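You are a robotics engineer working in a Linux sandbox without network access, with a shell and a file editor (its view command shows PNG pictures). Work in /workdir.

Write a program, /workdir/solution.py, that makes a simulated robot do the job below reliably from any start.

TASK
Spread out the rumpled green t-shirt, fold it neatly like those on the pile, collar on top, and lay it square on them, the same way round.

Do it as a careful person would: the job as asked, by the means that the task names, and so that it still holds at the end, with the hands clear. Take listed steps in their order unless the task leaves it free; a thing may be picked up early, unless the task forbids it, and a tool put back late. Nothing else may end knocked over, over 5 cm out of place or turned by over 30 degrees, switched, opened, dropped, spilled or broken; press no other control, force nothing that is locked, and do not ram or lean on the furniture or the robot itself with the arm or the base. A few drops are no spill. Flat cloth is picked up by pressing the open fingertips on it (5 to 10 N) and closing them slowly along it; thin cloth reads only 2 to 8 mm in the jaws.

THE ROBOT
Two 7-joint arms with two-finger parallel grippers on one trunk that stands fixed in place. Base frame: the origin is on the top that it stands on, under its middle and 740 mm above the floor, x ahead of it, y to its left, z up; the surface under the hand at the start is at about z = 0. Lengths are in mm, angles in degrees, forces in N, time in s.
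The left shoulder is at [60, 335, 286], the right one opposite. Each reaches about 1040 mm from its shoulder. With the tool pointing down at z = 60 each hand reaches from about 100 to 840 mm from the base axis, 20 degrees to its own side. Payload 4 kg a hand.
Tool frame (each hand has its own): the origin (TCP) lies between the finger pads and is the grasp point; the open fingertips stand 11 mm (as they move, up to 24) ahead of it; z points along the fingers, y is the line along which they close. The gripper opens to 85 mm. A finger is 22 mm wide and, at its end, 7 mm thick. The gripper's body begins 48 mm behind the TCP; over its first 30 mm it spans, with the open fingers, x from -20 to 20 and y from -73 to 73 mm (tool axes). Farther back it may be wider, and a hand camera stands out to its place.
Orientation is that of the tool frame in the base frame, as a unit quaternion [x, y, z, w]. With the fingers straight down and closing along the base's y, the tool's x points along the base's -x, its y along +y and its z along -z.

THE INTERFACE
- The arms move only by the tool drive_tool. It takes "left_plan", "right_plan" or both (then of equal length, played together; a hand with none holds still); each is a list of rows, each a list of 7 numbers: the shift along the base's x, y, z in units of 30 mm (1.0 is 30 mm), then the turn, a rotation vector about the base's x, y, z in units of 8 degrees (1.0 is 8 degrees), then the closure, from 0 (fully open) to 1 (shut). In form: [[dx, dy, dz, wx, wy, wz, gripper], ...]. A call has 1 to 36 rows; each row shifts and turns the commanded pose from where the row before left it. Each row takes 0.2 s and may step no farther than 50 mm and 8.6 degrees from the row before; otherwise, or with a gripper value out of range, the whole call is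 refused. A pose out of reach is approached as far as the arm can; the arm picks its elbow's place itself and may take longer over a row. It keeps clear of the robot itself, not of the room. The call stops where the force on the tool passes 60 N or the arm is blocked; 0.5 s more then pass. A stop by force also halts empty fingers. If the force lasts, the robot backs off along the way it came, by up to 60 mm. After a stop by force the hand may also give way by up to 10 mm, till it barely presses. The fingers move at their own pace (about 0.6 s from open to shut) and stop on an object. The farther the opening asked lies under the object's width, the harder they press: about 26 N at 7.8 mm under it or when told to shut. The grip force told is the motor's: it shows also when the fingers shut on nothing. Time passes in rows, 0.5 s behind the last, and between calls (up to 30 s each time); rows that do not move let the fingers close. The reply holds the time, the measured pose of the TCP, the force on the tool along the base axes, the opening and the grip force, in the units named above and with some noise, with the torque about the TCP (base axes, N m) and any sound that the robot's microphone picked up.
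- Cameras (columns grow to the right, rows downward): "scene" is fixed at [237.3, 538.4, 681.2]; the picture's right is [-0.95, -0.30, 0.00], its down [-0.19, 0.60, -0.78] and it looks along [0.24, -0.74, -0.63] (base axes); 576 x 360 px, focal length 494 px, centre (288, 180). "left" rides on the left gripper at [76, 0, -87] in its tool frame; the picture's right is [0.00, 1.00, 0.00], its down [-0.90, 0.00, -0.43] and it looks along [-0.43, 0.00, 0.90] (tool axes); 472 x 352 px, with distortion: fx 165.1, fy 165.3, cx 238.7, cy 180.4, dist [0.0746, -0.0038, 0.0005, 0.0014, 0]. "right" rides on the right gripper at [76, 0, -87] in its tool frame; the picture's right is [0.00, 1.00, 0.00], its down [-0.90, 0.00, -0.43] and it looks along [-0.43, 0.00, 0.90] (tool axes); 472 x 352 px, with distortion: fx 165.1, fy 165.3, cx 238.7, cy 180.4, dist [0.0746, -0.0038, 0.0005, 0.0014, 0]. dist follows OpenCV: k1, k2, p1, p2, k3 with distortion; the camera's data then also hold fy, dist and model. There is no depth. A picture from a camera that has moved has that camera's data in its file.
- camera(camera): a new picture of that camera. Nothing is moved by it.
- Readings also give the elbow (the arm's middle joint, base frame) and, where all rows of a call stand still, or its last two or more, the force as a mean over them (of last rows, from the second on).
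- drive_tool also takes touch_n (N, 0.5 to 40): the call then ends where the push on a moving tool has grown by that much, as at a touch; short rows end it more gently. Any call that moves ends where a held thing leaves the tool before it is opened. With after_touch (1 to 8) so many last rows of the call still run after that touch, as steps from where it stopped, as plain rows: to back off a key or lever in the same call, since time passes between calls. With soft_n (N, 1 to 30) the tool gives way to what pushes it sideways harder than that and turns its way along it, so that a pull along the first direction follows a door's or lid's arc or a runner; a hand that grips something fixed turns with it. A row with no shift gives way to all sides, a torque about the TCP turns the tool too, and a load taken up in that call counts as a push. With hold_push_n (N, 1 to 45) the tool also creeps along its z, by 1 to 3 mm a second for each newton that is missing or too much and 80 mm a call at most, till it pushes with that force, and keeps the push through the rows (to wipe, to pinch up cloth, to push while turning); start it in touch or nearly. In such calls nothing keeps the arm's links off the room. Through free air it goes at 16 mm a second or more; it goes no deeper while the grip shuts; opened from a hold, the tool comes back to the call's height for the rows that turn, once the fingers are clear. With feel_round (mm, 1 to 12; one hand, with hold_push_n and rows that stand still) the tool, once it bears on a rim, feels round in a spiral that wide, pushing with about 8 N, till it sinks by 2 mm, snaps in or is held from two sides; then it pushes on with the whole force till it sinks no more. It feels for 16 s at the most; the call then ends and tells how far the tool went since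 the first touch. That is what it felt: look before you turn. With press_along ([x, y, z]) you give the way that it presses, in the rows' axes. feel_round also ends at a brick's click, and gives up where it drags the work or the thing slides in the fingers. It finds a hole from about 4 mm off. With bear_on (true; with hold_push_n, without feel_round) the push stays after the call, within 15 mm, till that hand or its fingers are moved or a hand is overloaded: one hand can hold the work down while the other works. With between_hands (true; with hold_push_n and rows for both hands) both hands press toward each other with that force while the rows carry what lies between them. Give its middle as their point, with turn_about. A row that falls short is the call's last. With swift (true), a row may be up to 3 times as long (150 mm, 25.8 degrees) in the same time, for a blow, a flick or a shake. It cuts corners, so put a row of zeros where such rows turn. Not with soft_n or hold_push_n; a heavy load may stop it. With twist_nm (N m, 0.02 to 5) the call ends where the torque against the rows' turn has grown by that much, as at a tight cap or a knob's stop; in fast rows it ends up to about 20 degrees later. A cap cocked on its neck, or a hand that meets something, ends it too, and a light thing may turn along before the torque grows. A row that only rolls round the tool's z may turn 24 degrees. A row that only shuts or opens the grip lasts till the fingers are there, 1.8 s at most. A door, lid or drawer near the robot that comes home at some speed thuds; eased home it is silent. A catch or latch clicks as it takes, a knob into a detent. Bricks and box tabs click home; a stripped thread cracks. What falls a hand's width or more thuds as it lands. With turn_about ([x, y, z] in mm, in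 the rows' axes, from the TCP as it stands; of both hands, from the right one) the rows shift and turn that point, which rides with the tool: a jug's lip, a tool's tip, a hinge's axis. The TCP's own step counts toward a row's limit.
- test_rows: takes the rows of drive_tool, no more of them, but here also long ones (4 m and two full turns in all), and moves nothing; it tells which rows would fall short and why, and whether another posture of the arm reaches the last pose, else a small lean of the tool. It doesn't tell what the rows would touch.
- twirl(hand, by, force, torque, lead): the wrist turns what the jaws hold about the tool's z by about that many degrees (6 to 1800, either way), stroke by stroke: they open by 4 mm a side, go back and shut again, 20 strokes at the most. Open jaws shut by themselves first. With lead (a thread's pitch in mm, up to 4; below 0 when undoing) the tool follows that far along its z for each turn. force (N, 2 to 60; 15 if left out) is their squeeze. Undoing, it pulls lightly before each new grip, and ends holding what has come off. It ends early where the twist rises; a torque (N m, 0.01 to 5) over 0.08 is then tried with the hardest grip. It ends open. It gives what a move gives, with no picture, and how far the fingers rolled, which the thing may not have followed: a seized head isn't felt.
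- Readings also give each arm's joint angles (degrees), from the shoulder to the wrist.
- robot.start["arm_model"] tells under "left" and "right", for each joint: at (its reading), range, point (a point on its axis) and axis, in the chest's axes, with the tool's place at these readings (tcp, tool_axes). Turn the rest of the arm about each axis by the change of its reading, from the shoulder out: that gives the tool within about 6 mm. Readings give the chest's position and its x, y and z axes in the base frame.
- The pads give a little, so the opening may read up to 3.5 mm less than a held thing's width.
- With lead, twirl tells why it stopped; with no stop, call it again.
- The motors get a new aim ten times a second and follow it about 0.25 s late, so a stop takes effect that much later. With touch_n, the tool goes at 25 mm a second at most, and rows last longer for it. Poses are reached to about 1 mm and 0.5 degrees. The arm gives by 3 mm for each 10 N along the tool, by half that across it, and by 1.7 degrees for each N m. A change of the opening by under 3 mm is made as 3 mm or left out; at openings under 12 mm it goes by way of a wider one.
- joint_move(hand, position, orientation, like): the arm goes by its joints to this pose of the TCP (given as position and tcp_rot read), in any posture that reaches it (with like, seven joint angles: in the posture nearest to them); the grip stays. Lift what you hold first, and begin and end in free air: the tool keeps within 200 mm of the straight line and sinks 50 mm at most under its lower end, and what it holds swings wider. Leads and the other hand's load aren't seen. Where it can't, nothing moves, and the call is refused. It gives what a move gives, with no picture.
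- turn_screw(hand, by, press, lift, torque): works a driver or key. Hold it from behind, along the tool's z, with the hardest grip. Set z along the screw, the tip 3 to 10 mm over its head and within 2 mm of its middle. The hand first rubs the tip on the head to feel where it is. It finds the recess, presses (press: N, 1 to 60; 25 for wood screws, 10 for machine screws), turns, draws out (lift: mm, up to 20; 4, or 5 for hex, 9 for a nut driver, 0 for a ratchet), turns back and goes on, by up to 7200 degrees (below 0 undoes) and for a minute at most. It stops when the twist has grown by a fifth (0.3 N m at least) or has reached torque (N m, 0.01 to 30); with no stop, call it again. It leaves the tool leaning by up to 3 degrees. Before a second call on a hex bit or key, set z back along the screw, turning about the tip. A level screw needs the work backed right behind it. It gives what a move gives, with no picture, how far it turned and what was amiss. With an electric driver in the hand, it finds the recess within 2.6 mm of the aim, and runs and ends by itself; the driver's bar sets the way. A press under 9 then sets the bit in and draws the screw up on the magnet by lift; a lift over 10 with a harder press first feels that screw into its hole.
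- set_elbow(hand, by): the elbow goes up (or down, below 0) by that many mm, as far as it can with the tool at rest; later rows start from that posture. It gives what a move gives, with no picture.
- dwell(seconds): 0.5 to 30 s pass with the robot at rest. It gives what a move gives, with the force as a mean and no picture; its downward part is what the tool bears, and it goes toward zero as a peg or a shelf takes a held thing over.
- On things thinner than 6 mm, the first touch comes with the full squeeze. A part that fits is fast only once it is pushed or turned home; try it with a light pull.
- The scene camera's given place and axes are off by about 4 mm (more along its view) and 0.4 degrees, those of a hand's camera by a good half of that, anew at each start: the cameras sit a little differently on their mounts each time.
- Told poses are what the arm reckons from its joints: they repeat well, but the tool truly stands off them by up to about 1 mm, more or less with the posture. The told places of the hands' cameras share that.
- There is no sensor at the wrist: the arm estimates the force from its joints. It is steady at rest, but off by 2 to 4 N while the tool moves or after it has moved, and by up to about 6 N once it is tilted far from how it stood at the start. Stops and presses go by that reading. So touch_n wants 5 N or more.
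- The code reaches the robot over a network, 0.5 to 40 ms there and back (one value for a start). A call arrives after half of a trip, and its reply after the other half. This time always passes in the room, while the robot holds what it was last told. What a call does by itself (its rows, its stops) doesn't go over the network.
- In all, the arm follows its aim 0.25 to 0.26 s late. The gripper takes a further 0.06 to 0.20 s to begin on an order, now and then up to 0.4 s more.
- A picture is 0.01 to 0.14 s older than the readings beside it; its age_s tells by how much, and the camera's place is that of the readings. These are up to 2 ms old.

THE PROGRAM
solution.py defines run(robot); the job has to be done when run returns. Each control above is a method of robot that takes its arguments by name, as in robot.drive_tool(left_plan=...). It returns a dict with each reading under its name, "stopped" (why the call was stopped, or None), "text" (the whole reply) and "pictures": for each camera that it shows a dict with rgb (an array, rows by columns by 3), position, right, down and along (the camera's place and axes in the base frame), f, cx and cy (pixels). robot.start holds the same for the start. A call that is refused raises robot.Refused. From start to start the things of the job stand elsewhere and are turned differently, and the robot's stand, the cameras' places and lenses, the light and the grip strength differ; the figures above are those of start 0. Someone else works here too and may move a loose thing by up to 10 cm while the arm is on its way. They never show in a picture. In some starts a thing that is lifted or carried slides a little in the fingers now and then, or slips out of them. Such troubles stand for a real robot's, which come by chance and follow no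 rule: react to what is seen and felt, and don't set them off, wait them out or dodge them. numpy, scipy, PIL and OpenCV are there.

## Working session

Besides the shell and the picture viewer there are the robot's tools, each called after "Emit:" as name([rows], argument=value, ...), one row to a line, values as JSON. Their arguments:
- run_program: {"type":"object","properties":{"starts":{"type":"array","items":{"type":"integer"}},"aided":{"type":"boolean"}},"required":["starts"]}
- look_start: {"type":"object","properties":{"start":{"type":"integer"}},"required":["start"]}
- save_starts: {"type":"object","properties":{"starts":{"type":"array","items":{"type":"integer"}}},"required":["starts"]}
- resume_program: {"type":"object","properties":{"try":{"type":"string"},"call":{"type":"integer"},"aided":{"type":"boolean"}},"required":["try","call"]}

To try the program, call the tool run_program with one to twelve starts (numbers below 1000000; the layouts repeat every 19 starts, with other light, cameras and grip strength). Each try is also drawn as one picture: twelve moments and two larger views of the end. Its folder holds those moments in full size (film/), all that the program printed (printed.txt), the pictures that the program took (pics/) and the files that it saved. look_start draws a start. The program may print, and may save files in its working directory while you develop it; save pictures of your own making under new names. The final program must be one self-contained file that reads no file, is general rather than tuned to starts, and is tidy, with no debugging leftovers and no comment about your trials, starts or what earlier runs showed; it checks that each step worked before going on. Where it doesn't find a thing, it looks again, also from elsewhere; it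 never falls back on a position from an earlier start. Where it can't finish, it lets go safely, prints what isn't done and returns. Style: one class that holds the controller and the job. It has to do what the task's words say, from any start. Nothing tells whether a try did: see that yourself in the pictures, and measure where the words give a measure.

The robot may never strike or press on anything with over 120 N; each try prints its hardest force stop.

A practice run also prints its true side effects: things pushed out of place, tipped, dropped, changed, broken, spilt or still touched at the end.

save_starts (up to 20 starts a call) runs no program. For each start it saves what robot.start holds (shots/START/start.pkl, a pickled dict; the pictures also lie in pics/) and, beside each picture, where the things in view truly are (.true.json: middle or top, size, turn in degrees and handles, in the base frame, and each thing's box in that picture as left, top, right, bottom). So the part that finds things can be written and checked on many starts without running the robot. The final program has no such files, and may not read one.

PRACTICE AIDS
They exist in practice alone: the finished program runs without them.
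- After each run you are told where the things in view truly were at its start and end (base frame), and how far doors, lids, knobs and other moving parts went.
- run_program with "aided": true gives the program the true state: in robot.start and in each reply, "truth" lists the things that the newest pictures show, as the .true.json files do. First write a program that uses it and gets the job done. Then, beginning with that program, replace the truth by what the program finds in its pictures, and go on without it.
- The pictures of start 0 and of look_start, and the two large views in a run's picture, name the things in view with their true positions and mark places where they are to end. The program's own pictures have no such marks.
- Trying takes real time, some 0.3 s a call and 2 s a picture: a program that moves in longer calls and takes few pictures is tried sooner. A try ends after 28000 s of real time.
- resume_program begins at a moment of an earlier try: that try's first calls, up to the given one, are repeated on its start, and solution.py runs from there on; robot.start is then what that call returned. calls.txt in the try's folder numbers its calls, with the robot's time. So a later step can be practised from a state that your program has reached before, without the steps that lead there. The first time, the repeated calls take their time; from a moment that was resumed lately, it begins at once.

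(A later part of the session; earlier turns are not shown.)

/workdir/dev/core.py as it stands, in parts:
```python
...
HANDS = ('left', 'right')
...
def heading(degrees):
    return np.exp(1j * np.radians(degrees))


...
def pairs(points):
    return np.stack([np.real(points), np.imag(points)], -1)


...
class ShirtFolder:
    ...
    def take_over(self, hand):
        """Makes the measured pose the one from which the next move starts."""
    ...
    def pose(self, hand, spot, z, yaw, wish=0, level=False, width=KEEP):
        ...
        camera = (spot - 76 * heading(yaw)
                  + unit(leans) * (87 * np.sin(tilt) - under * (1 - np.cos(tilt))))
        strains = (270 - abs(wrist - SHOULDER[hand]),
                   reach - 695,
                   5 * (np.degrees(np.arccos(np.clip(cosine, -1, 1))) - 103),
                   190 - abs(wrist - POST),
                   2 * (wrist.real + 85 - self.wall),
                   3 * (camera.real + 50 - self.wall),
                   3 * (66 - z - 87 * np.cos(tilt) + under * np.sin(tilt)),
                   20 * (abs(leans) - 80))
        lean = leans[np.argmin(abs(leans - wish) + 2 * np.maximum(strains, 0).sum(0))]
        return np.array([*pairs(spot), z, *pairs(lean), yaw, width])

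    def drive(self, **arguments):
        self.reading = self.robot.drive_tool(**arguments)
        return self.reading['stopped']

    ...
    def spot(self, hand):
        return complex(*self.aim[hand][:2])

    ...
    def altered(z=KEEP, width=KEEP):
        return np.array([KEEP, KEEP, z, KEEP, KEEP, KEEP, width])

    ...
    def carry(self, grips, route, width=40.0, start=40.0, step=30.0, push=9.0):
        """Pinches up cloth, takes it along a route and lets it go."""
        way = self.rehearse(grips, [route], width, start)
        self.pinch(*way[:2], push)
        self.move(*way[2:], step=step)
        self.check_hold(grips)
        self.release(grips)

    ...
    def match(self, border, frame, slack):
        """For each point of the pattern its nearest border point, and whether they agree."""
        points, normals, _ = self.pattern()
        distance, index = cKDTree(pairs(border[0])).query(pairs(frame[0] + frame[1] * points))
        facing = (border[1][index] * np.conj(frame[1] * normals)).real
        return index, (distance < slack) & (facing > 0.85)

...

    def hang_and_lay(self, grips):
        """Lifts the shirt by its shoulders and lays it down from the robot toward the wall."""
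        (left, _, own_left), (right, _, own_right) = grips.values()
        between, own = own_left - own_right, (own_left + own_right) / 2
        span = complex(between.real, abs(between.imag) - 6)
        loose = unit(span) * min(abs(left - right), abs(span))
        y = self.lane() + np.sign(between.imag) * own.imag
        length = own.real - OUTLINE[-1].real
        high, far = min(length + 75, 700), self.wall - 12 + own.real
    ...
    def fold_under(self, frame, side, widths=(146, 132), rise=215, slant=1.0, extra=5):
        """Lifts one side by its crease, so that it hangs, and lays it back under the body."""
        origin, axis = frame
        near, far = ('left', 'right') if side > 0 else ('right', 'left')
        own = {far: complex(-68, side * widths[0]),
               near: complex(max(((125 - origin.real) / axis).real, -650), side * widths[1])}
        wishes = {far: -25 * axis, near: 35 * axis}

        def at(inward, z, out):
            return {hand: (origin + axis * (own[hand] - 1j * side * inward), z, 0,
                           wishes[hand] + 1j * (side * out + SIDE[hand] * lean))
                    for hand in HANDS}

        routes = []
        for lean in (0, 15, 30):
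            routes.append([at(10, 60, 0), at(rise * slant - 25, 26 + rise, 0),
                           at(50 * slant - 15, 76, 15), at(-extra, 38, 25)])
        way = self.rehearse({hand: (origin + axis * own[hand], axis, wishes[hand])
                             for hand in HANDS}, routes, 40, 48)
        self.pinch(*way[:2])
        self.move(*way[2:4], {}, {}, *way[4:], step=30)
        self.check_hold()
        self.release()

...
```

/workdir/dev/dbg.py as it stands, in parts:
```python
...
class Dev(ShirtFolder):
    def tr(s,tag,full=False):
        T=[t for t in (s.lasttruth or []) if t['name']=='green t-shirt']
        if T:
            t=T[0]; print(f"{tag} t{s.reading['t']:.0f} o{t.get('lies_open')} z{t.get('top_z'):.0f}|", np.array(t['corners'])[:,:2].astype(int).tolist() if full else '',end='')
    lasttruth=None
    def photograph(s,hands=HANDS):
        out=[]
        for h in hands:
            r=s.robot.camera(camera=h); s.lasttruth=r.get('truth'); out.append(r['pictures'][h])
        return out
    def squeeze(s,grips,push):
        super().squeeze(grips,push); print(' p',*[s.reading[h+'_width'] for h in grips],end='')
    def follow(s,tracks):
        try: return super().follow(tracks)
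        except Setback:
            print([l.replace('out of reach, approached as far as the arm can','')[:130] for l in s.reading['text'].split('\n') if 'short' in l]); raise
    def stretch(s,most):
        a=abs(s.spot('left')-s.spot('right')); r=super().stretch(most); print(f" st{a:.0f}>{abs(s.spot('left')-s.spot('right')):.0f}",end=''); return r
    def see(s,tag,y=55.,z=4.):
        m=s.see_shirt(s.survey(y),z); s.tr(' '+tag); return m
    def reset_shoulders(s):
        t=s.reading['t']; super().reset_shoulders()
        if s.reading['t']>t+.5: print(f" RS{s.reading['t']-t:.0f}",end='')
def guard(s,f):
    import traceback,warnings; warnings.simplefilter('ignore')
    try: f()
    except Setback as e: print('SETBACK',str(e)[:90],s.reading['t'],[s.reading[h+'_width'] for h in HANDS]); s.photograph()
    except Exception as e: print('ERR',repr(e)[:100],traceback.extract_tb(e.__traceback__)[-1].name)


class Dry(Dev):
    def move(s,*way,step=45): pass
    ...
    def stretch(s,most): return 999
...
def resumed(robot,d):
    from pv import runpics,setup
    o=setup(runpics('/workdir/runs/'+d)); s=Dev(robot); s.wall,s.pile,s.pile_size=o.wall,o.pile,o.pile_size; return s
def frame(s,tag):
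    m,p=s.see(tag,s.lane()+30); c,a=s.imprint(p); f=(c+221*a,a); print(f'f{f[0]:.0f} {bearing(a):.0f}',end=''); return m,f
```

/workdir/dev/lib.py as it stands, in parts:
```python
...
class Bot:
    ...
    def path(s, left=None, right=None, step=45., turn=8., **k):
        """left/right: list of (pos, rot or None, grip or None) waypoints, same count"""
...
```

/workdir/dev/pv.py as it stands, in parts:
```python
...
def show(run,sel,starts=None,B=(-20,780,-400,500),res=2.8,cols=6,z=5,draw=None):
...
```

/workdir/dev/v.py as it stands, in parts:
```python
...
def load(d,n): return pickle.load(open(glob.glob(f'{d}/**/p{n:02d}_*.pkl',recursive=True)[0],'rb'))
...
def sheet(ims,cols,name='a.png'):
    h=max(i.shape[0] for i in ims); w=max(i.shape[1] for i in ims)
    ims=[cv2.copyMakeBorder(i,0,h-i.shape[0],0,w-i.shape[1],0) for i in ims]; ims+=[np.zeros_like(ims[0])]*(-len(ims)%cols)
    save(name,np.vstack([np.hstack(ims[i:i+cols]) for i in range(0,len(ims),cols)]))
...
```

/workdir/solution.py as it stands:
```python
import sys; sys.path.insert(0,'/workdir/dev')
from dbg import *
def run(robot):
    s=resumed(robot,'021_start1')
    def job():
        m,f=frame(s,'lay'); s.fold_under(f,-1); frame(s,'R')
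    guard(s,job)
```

```bash
cd /workdir/dev; cat ../runs/022_start1/calls.txt | tail -14; ls ../runs/022_start1/film ../runs/022_start1/pics; python - <<'E'
import cv2,glob,numpy as np,json
from v import sheet
P=sorted(glob.glob('/workdir/runs/022_start1/pics/*.png'))[-2:]
ims=[cv2.imread(f)[...,::-1] for f in sorted(glob.glob('/workdir/runs/022_start1/film/*'))[-2:]+P]
for f in P: j=json.load(open(f[:-4]+'.json')); print({k:j[k] for k in ('position','along','right')})
sheet(ims,4)
E
```

```text
17 54.0 s drive_tool
18 55.8 s drive_tool
19 55.8 s camera
20 55.8 s camera
21 55.9 s test_rows
22 60.1 s drive_tool
23 68.7 s drive_tool
24 70.0 s drive_tool
25 73.9 s drive_tool
26 75.4 s drive_tool
27 79.3 s drive_tool
28 80.8 s drive_tool
29 80.8 s camera
30 80.8 s camera
../runs/022_start1/film:
00_0s.png
01_5s.png
02_11s.png
03_30s.png
04_38s.png
05_43s.png
06_49s.png
07_54s.png
08_60s.png
09_74s.png
10_79s.png
11_81s.png

../runs/022_start1/pics:
028_left.json
028_left.png
029_right.json
029_right.png
042_left.json
042_left.png
043_right.json
043_right.png
{'position': [568.7, -136.7, 74.3], 'along': [0.7734, -0.0352, -0.633], 'right': [0.0439, 0.999, -0.0021]}
{'position': [232.4, -108.0, 76.6], 'along': [-0.8676, 0.0388, -0.4959], 'right': [-0.0403, -0.9991, -0.0076]}
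```

View /workdir/dev/a.png

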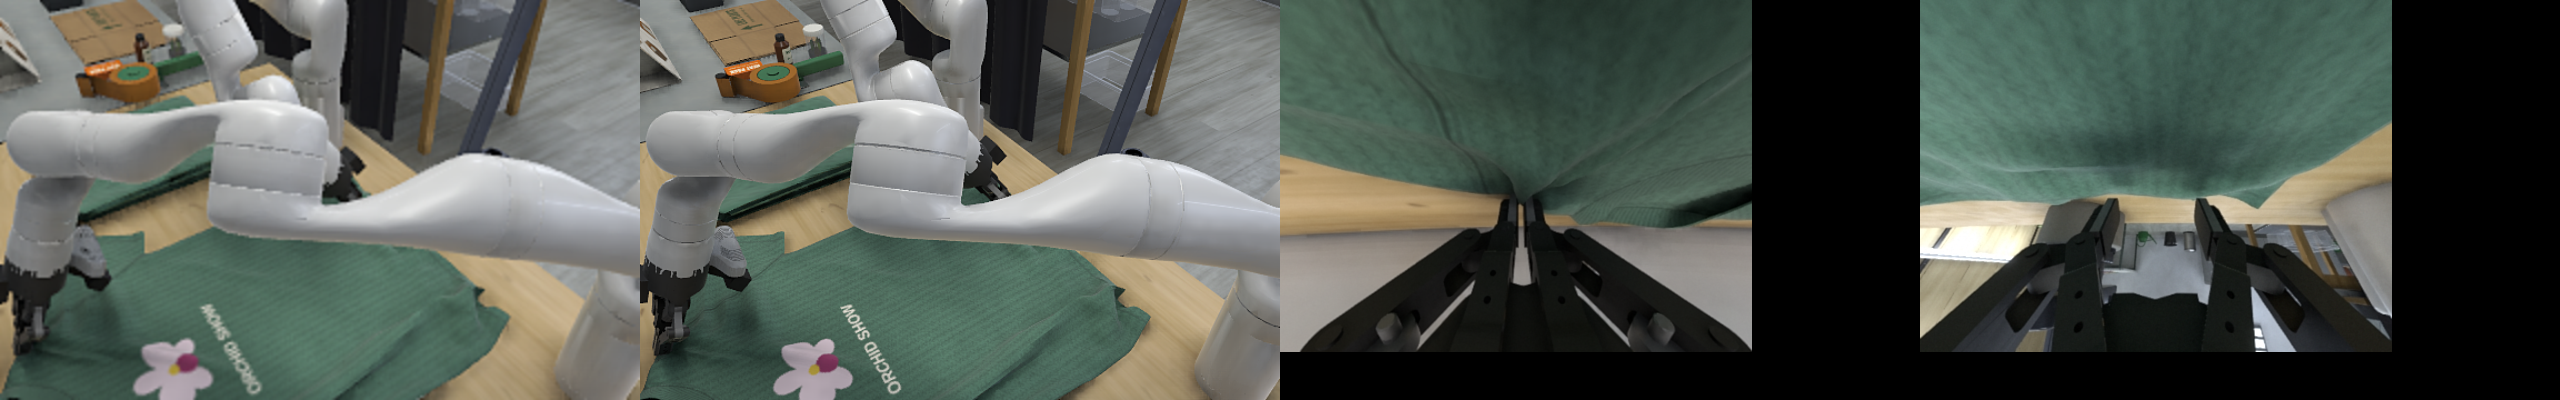

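```bash
cd /workdir; python - <<'E'
s=open('dev/core.py').read()
s=s.replace("3 * (66 - z - 87 * np.cos(tilt) + under * np.sin(tilt)),","5 * (68 - (24 if level else z) - 87 * np.cos(tilt) + under * np.sin(tilt)),")
s=s.replace("near, far = ('left', 'right') if side > 0 else ('right', 'left')","far, near = ('left', 'right') if side > 0 else ('right', 'left')")
s=s.replace("wishes = {far: -25 * axis, near: 35 * axis}","wishes = {far: -10 * axis, near: 10 * axis}")
s=s.replace("for hand in HANDS}, routes, 40, 48)","for hand in HANDS}, routes, 40, 42)")
open('dev/core.py','w').write(s)
E
```

```text
(no output)
```

Emit:
resume_program(try="021_start1", call=17, aided=true)

```text
start 1: the program ran to its end; ended at 79 s after 11 calls; force stops 0; side effects: none; picture: runs/023_start1/film.png
truly, at the start (base frame, mm): green t-shirt middle [357.0, -19.0, 9.0], its own corners (two of the hem, then the upper outer ends) [[294.0, -151.0, 10.0], [449.0, -99.0, 38.0], [445.0, -288.0, 1.0], [262.0, -50.0, 7.0]], the middle of its top edge [566.0, 78.0, 2.0], 39% lying open; folded green t-shirt middle [395.0, -491.0, 29.0], turned -89.0 degrees; folded green t-shirt middle [413.0, -498.0, 9.0], turned -91.0 degrees
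truly, at the end (base frame, mm): green t-shirt middle [418.0, 48.0, 9.0], its own corners (two of the hem, then the upper outer ends) [[69.0, 210.0, 8.0], [75.0, -19.0, 1.0], [625.0, 37.0, 1.0], [490.0, 259.0, 11.0]], the middle of its top edge [691.0, -5.0, 18.0], 60% lying open
 lay t55 o0.84 z46| f747+2j -3 p 3.6 3.2 R t79 o0.6 z41| f738+4j -3
```

```bash
cd /workdir/dev; cat > t.py <<'E'
from pv import *
import sys
show(sys.argv[1],range(0,12),cols=4,B=(-30,780,-380,380),res=1.7)
E
python t.py 023
```

```text
(no output)
```

View /workdir/dev/a.png

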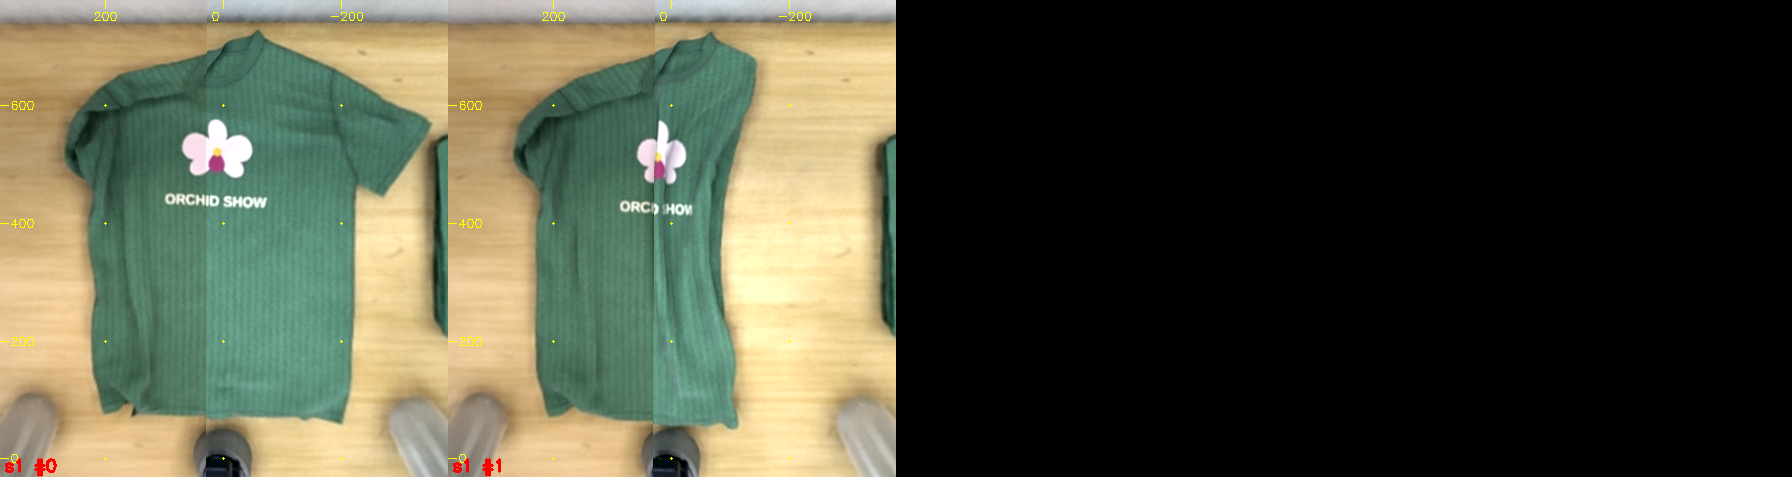

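```bash
cd /workdir; python - <<'E'
s=open('dev/core.py').read()
s=s.replace('''    def hang_and_lay(self, grips):''','''    def tauten(self, way, most):
        """Stretches the cloth between the hands and shifts the coming waypoints to match."""
        before = {hand: self.spot(hand) for hand in HANDS}
        self.stretch(most)
        return [{hand: pose + [*pairs(self.spot(hand) - before[hand]), 0, 0, 0, 0, 0]
                 for hand, pose in waypoint.items()} for waypoint in way]

    def hang_and_lay(self, grips):''')
s=s.replace('''        self.move(*way[2:4], {}, {}, *way[4:], step=30)
''','''        self.move(*way[2:4], step=30)
        self.move(*self.tauten(way[4:], 20), step=30)
''')
open('dev/core.py','w').write(s)
s=open('dev/dbg.py').read()
s=s.replace('''end=''); return r''','''[s.reading[h+'_contact_force'][:2] for h in HANDS] if s.loud else '',end=''); return r''').replace("    lasttruth=None\n","    lasttruth=None; loud=False\n")
open('dev/dbg.py','w').write(s)
E
sed -i 's/    def job/    s.loud=True\n    def job/' solution.py
```

```text
(no output)
```

Emit:
resume_program(try="021_start1", call=17, aided=true)

```text
start 1: the program ran to its end; ended at 81 s after 13 calls; force stops 0; side effects: none; picture: runs/024_start1/film.png
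truly, at the start (base frame, mm): green t-shirt middle [357.0, -19.0, 9.0], its own corners (two of the hem, then the upper outer ends) [[294.0, -151.0, 10.0], [449.0, -99.0, 38.0], [445.0, -288.0, 1.0], [262.0, -50.0, 7.0]], the middle of its top edge [566.0, 78.0, 2.0], 39% lying open; folded green t-shirt middle [395.0, -491.0, 29.0], turned -89.0 degrees; folded green t-shirt middle [413.0, -498.0, 9.0], turned -91.0 degrees
truly, at the end (base frame, mm): green t-shirt middle [414.0, 38.0, 7.0], its own corners (two of the hem, then the upper outer ends) [[66.0, 210.0, 8.0], [70.0, -25.0, 2.0], [613.0, 27.0, 1.0], [490.0, 259.0, 10.0]], the middle of its top edge [692.0, -4.0, 19.0], 66% lying open
 lay t55 o0.84 z46| f747+2j -3 p 4.4 3.2 st553>591 [[1.6, -1.3], [-1.0, -1.2]] R t81 o0.66 z41| f730-4j -2
```

```bash
cd /workdir/dev; python t.py 024
```

```text
(no output)
```

View /workdir/dev/a.png

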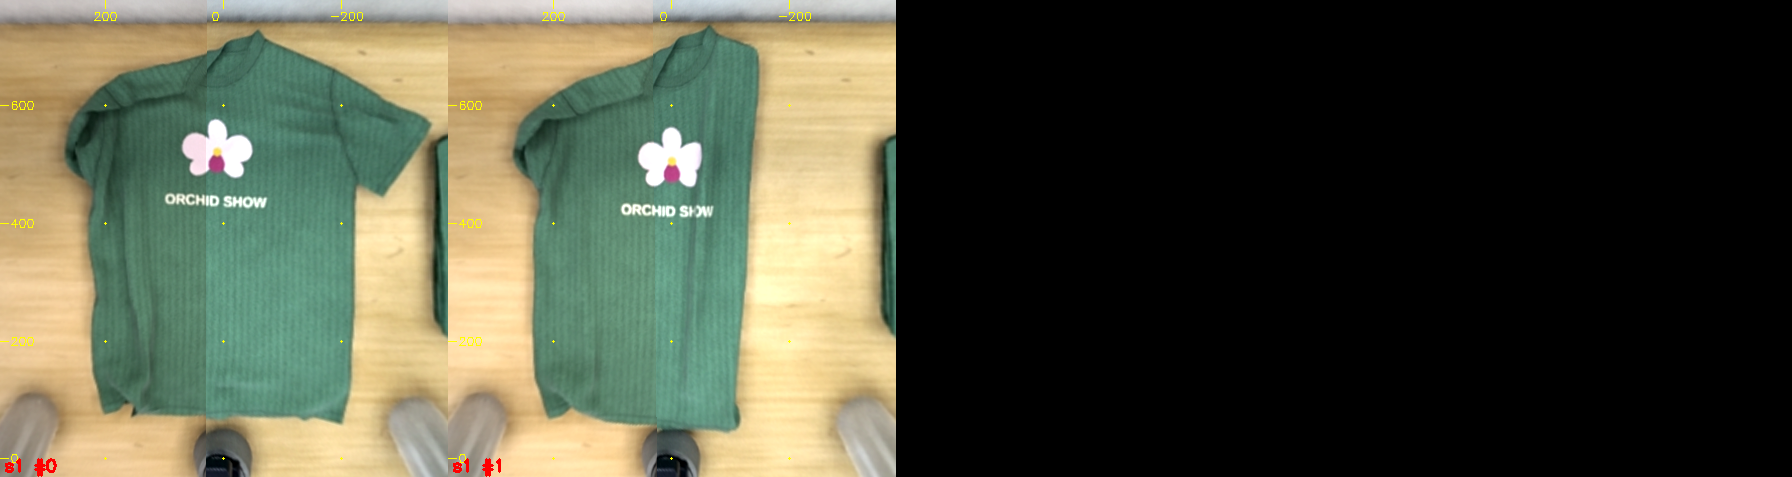

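```bash
cd /workdir
git -C /workdir status >/dev/null 2>&1; cat >> dev/dbg.py <<'E'
def anchor(s,hand,spot,yaw,push=8,width=50):
    d=s.pose(hand,spot,40,yaw,0,True,width); s.move({hand:d+[0,0,80,0,0,0,0]},{hand:d})
    s.drive(**{hand+'_plan':[[0]*6+[1-width/85]]*3},hold_push_n=push,press_along=[0,0,-1],bear_on=True); s.take_over(hand)
def wipe(s,hand,a,b,yaw,push=5,width=50,wish=0):
    d=s.pose(hand,a,45,yaw,wish,True,width); s.move({hand:d+[0,0,80,0,0,0,0]},{hand:d}); n=int(abs(b-a)/12)+1; g=1-width/85
    r=s.drive(**{hand+'_plan':[[0]*6+[g]]*3+[[*pairs((b-a)/n/30).tolist(),0,0,0,0,g]]*n},hold_push_n=push,press_along=[0,0,-1]); print(' w',r,s.reading[hand+'_position'],s.reading[hand+'_contact_force'],end=''); s.take_over(hand)
    s.move({hand:s.altered(z=130)})
E
cat > solution.py <<'E'
import sys; sys.path.insert(0,'/workdir/dev')
from dbg import *
def run(robot):
    s=resumed(robot,'021_start1')
    def job():
        f=(747+2j,heading(-3)); P=lambda z:f[0]+f[1]*z
        anchor(s,'right',P(-170-130j),-90)
        s.carry({'left':(515+247j,1j,0)},[{'left':(520+255j,60,0,0)},{'left':(P(-170+325j),50,-50,0)},{'left':(P(-160+358j),36,-57,0)}],40,48,25)
        s.move({'right':s.altered(z=130)}); frame(s,'slv')
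        anchor(s,'right',P(-260-20j),-90)
        wipe(s,'left',P(-105+110j),P(-30+135j),15,wish=-22)
        s.move({'right':s.altered(z=130)}); frame(s,'wipe')
    guard(s,job)
E
```

```text
(no output)
```

Emit:
resume_program(try="021_start1", call=17, aided=true)

```text
start 1: the program ran to its end; ended at 76 s after 14 calls; force stops 0; side effects: show tee is still touched; picture: runs/025_start1/film.png
truly, at the start (base frame, mm): green t-shirt middle [357.0, -19.0, 9.0], its own corners (two of the hem, then the upper outer ends) [[294.0, -151.0, 10.0], [449.0, -99.0, 38.0], [445.0, -288.0, 1.0], [262.0, -50.0, 7.0]], the middle of its top edge [566.0, 78.0, 2.0], 39% lying open; folded green t-shirt middle [395.0, -491.0, 29.0], turned -89.0 degrees; folded green t-shirt middle [413.0, -498.0, 9.0], turned -91.0 degrees
truly, at the end (base frame, mm): green t-shirt middle [459.0, 47.0, 6.0], its own corners (two of the hem, then the upper outer ends) [[175.0, 342.0, 2.0], [101.0, -113.0, 7.0], [558.0, -313.0, 1.0], [596.0, 330.0, 1.0]], the middle of its top edge [708.0, -4.0, 17.0], 82% lying open
 p 5.2 slv t73 o0.82 z43| f757-43j -13[]
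SETBACK the right hand fell short of [486.  -4.  40.   0.   0. -90.] 76.1 [85.2, 50.8]
```

```bash
cd /workdir/dev; sed -i 's/B=(-30,780,-380,380),res=1.7/B=(-30,780,-390,410),res=1.7/' t.py; python t.py 025
```

```text
(no output)
```

View /workdir/dev/a.png

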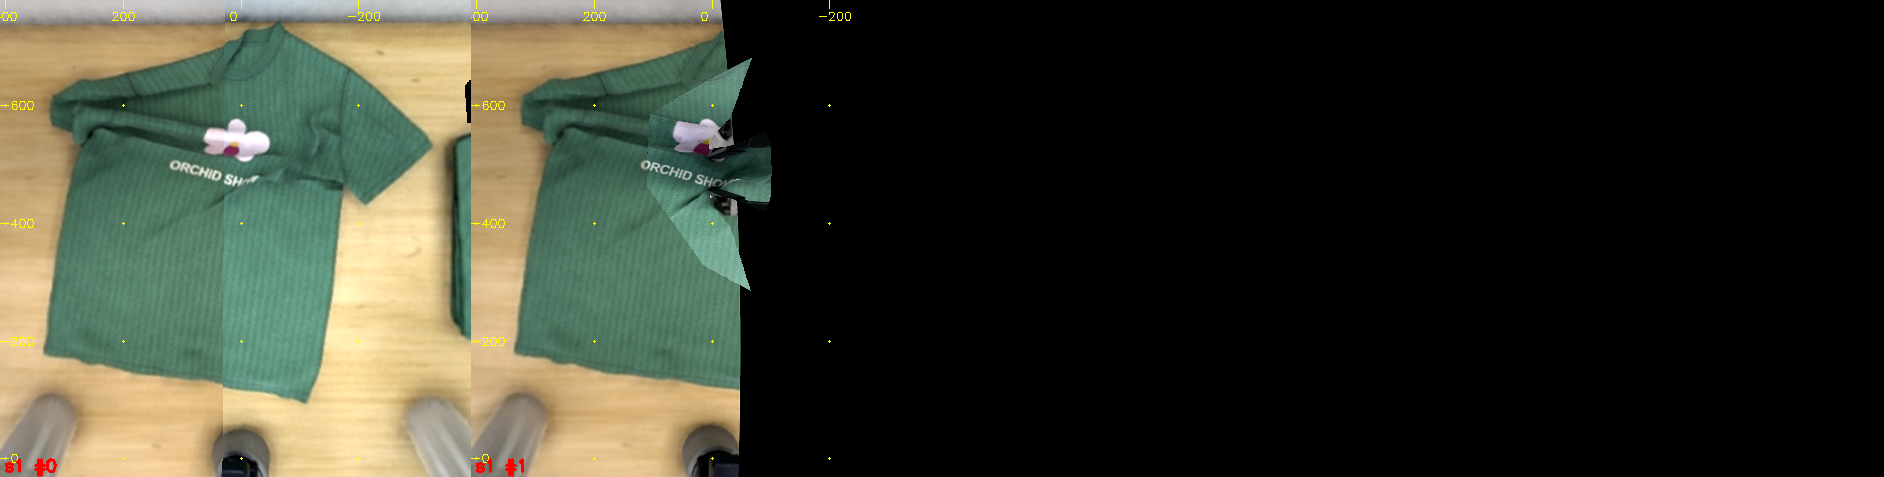

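```bash
cd /workdir; ls; ls dev; wc -l dev/core.py
```

```text
dev
pics
runs
shots
solution.py
start0
__pycache__
a.png
core.py
core_T.py
dbg.py
ends.py
ex.py
exp_f.py
lib.py
mo.py
ov0.png
ov1.png
ov2.png
ov3.png
pv.py
t.py
v.py
623 dev/core.py
```

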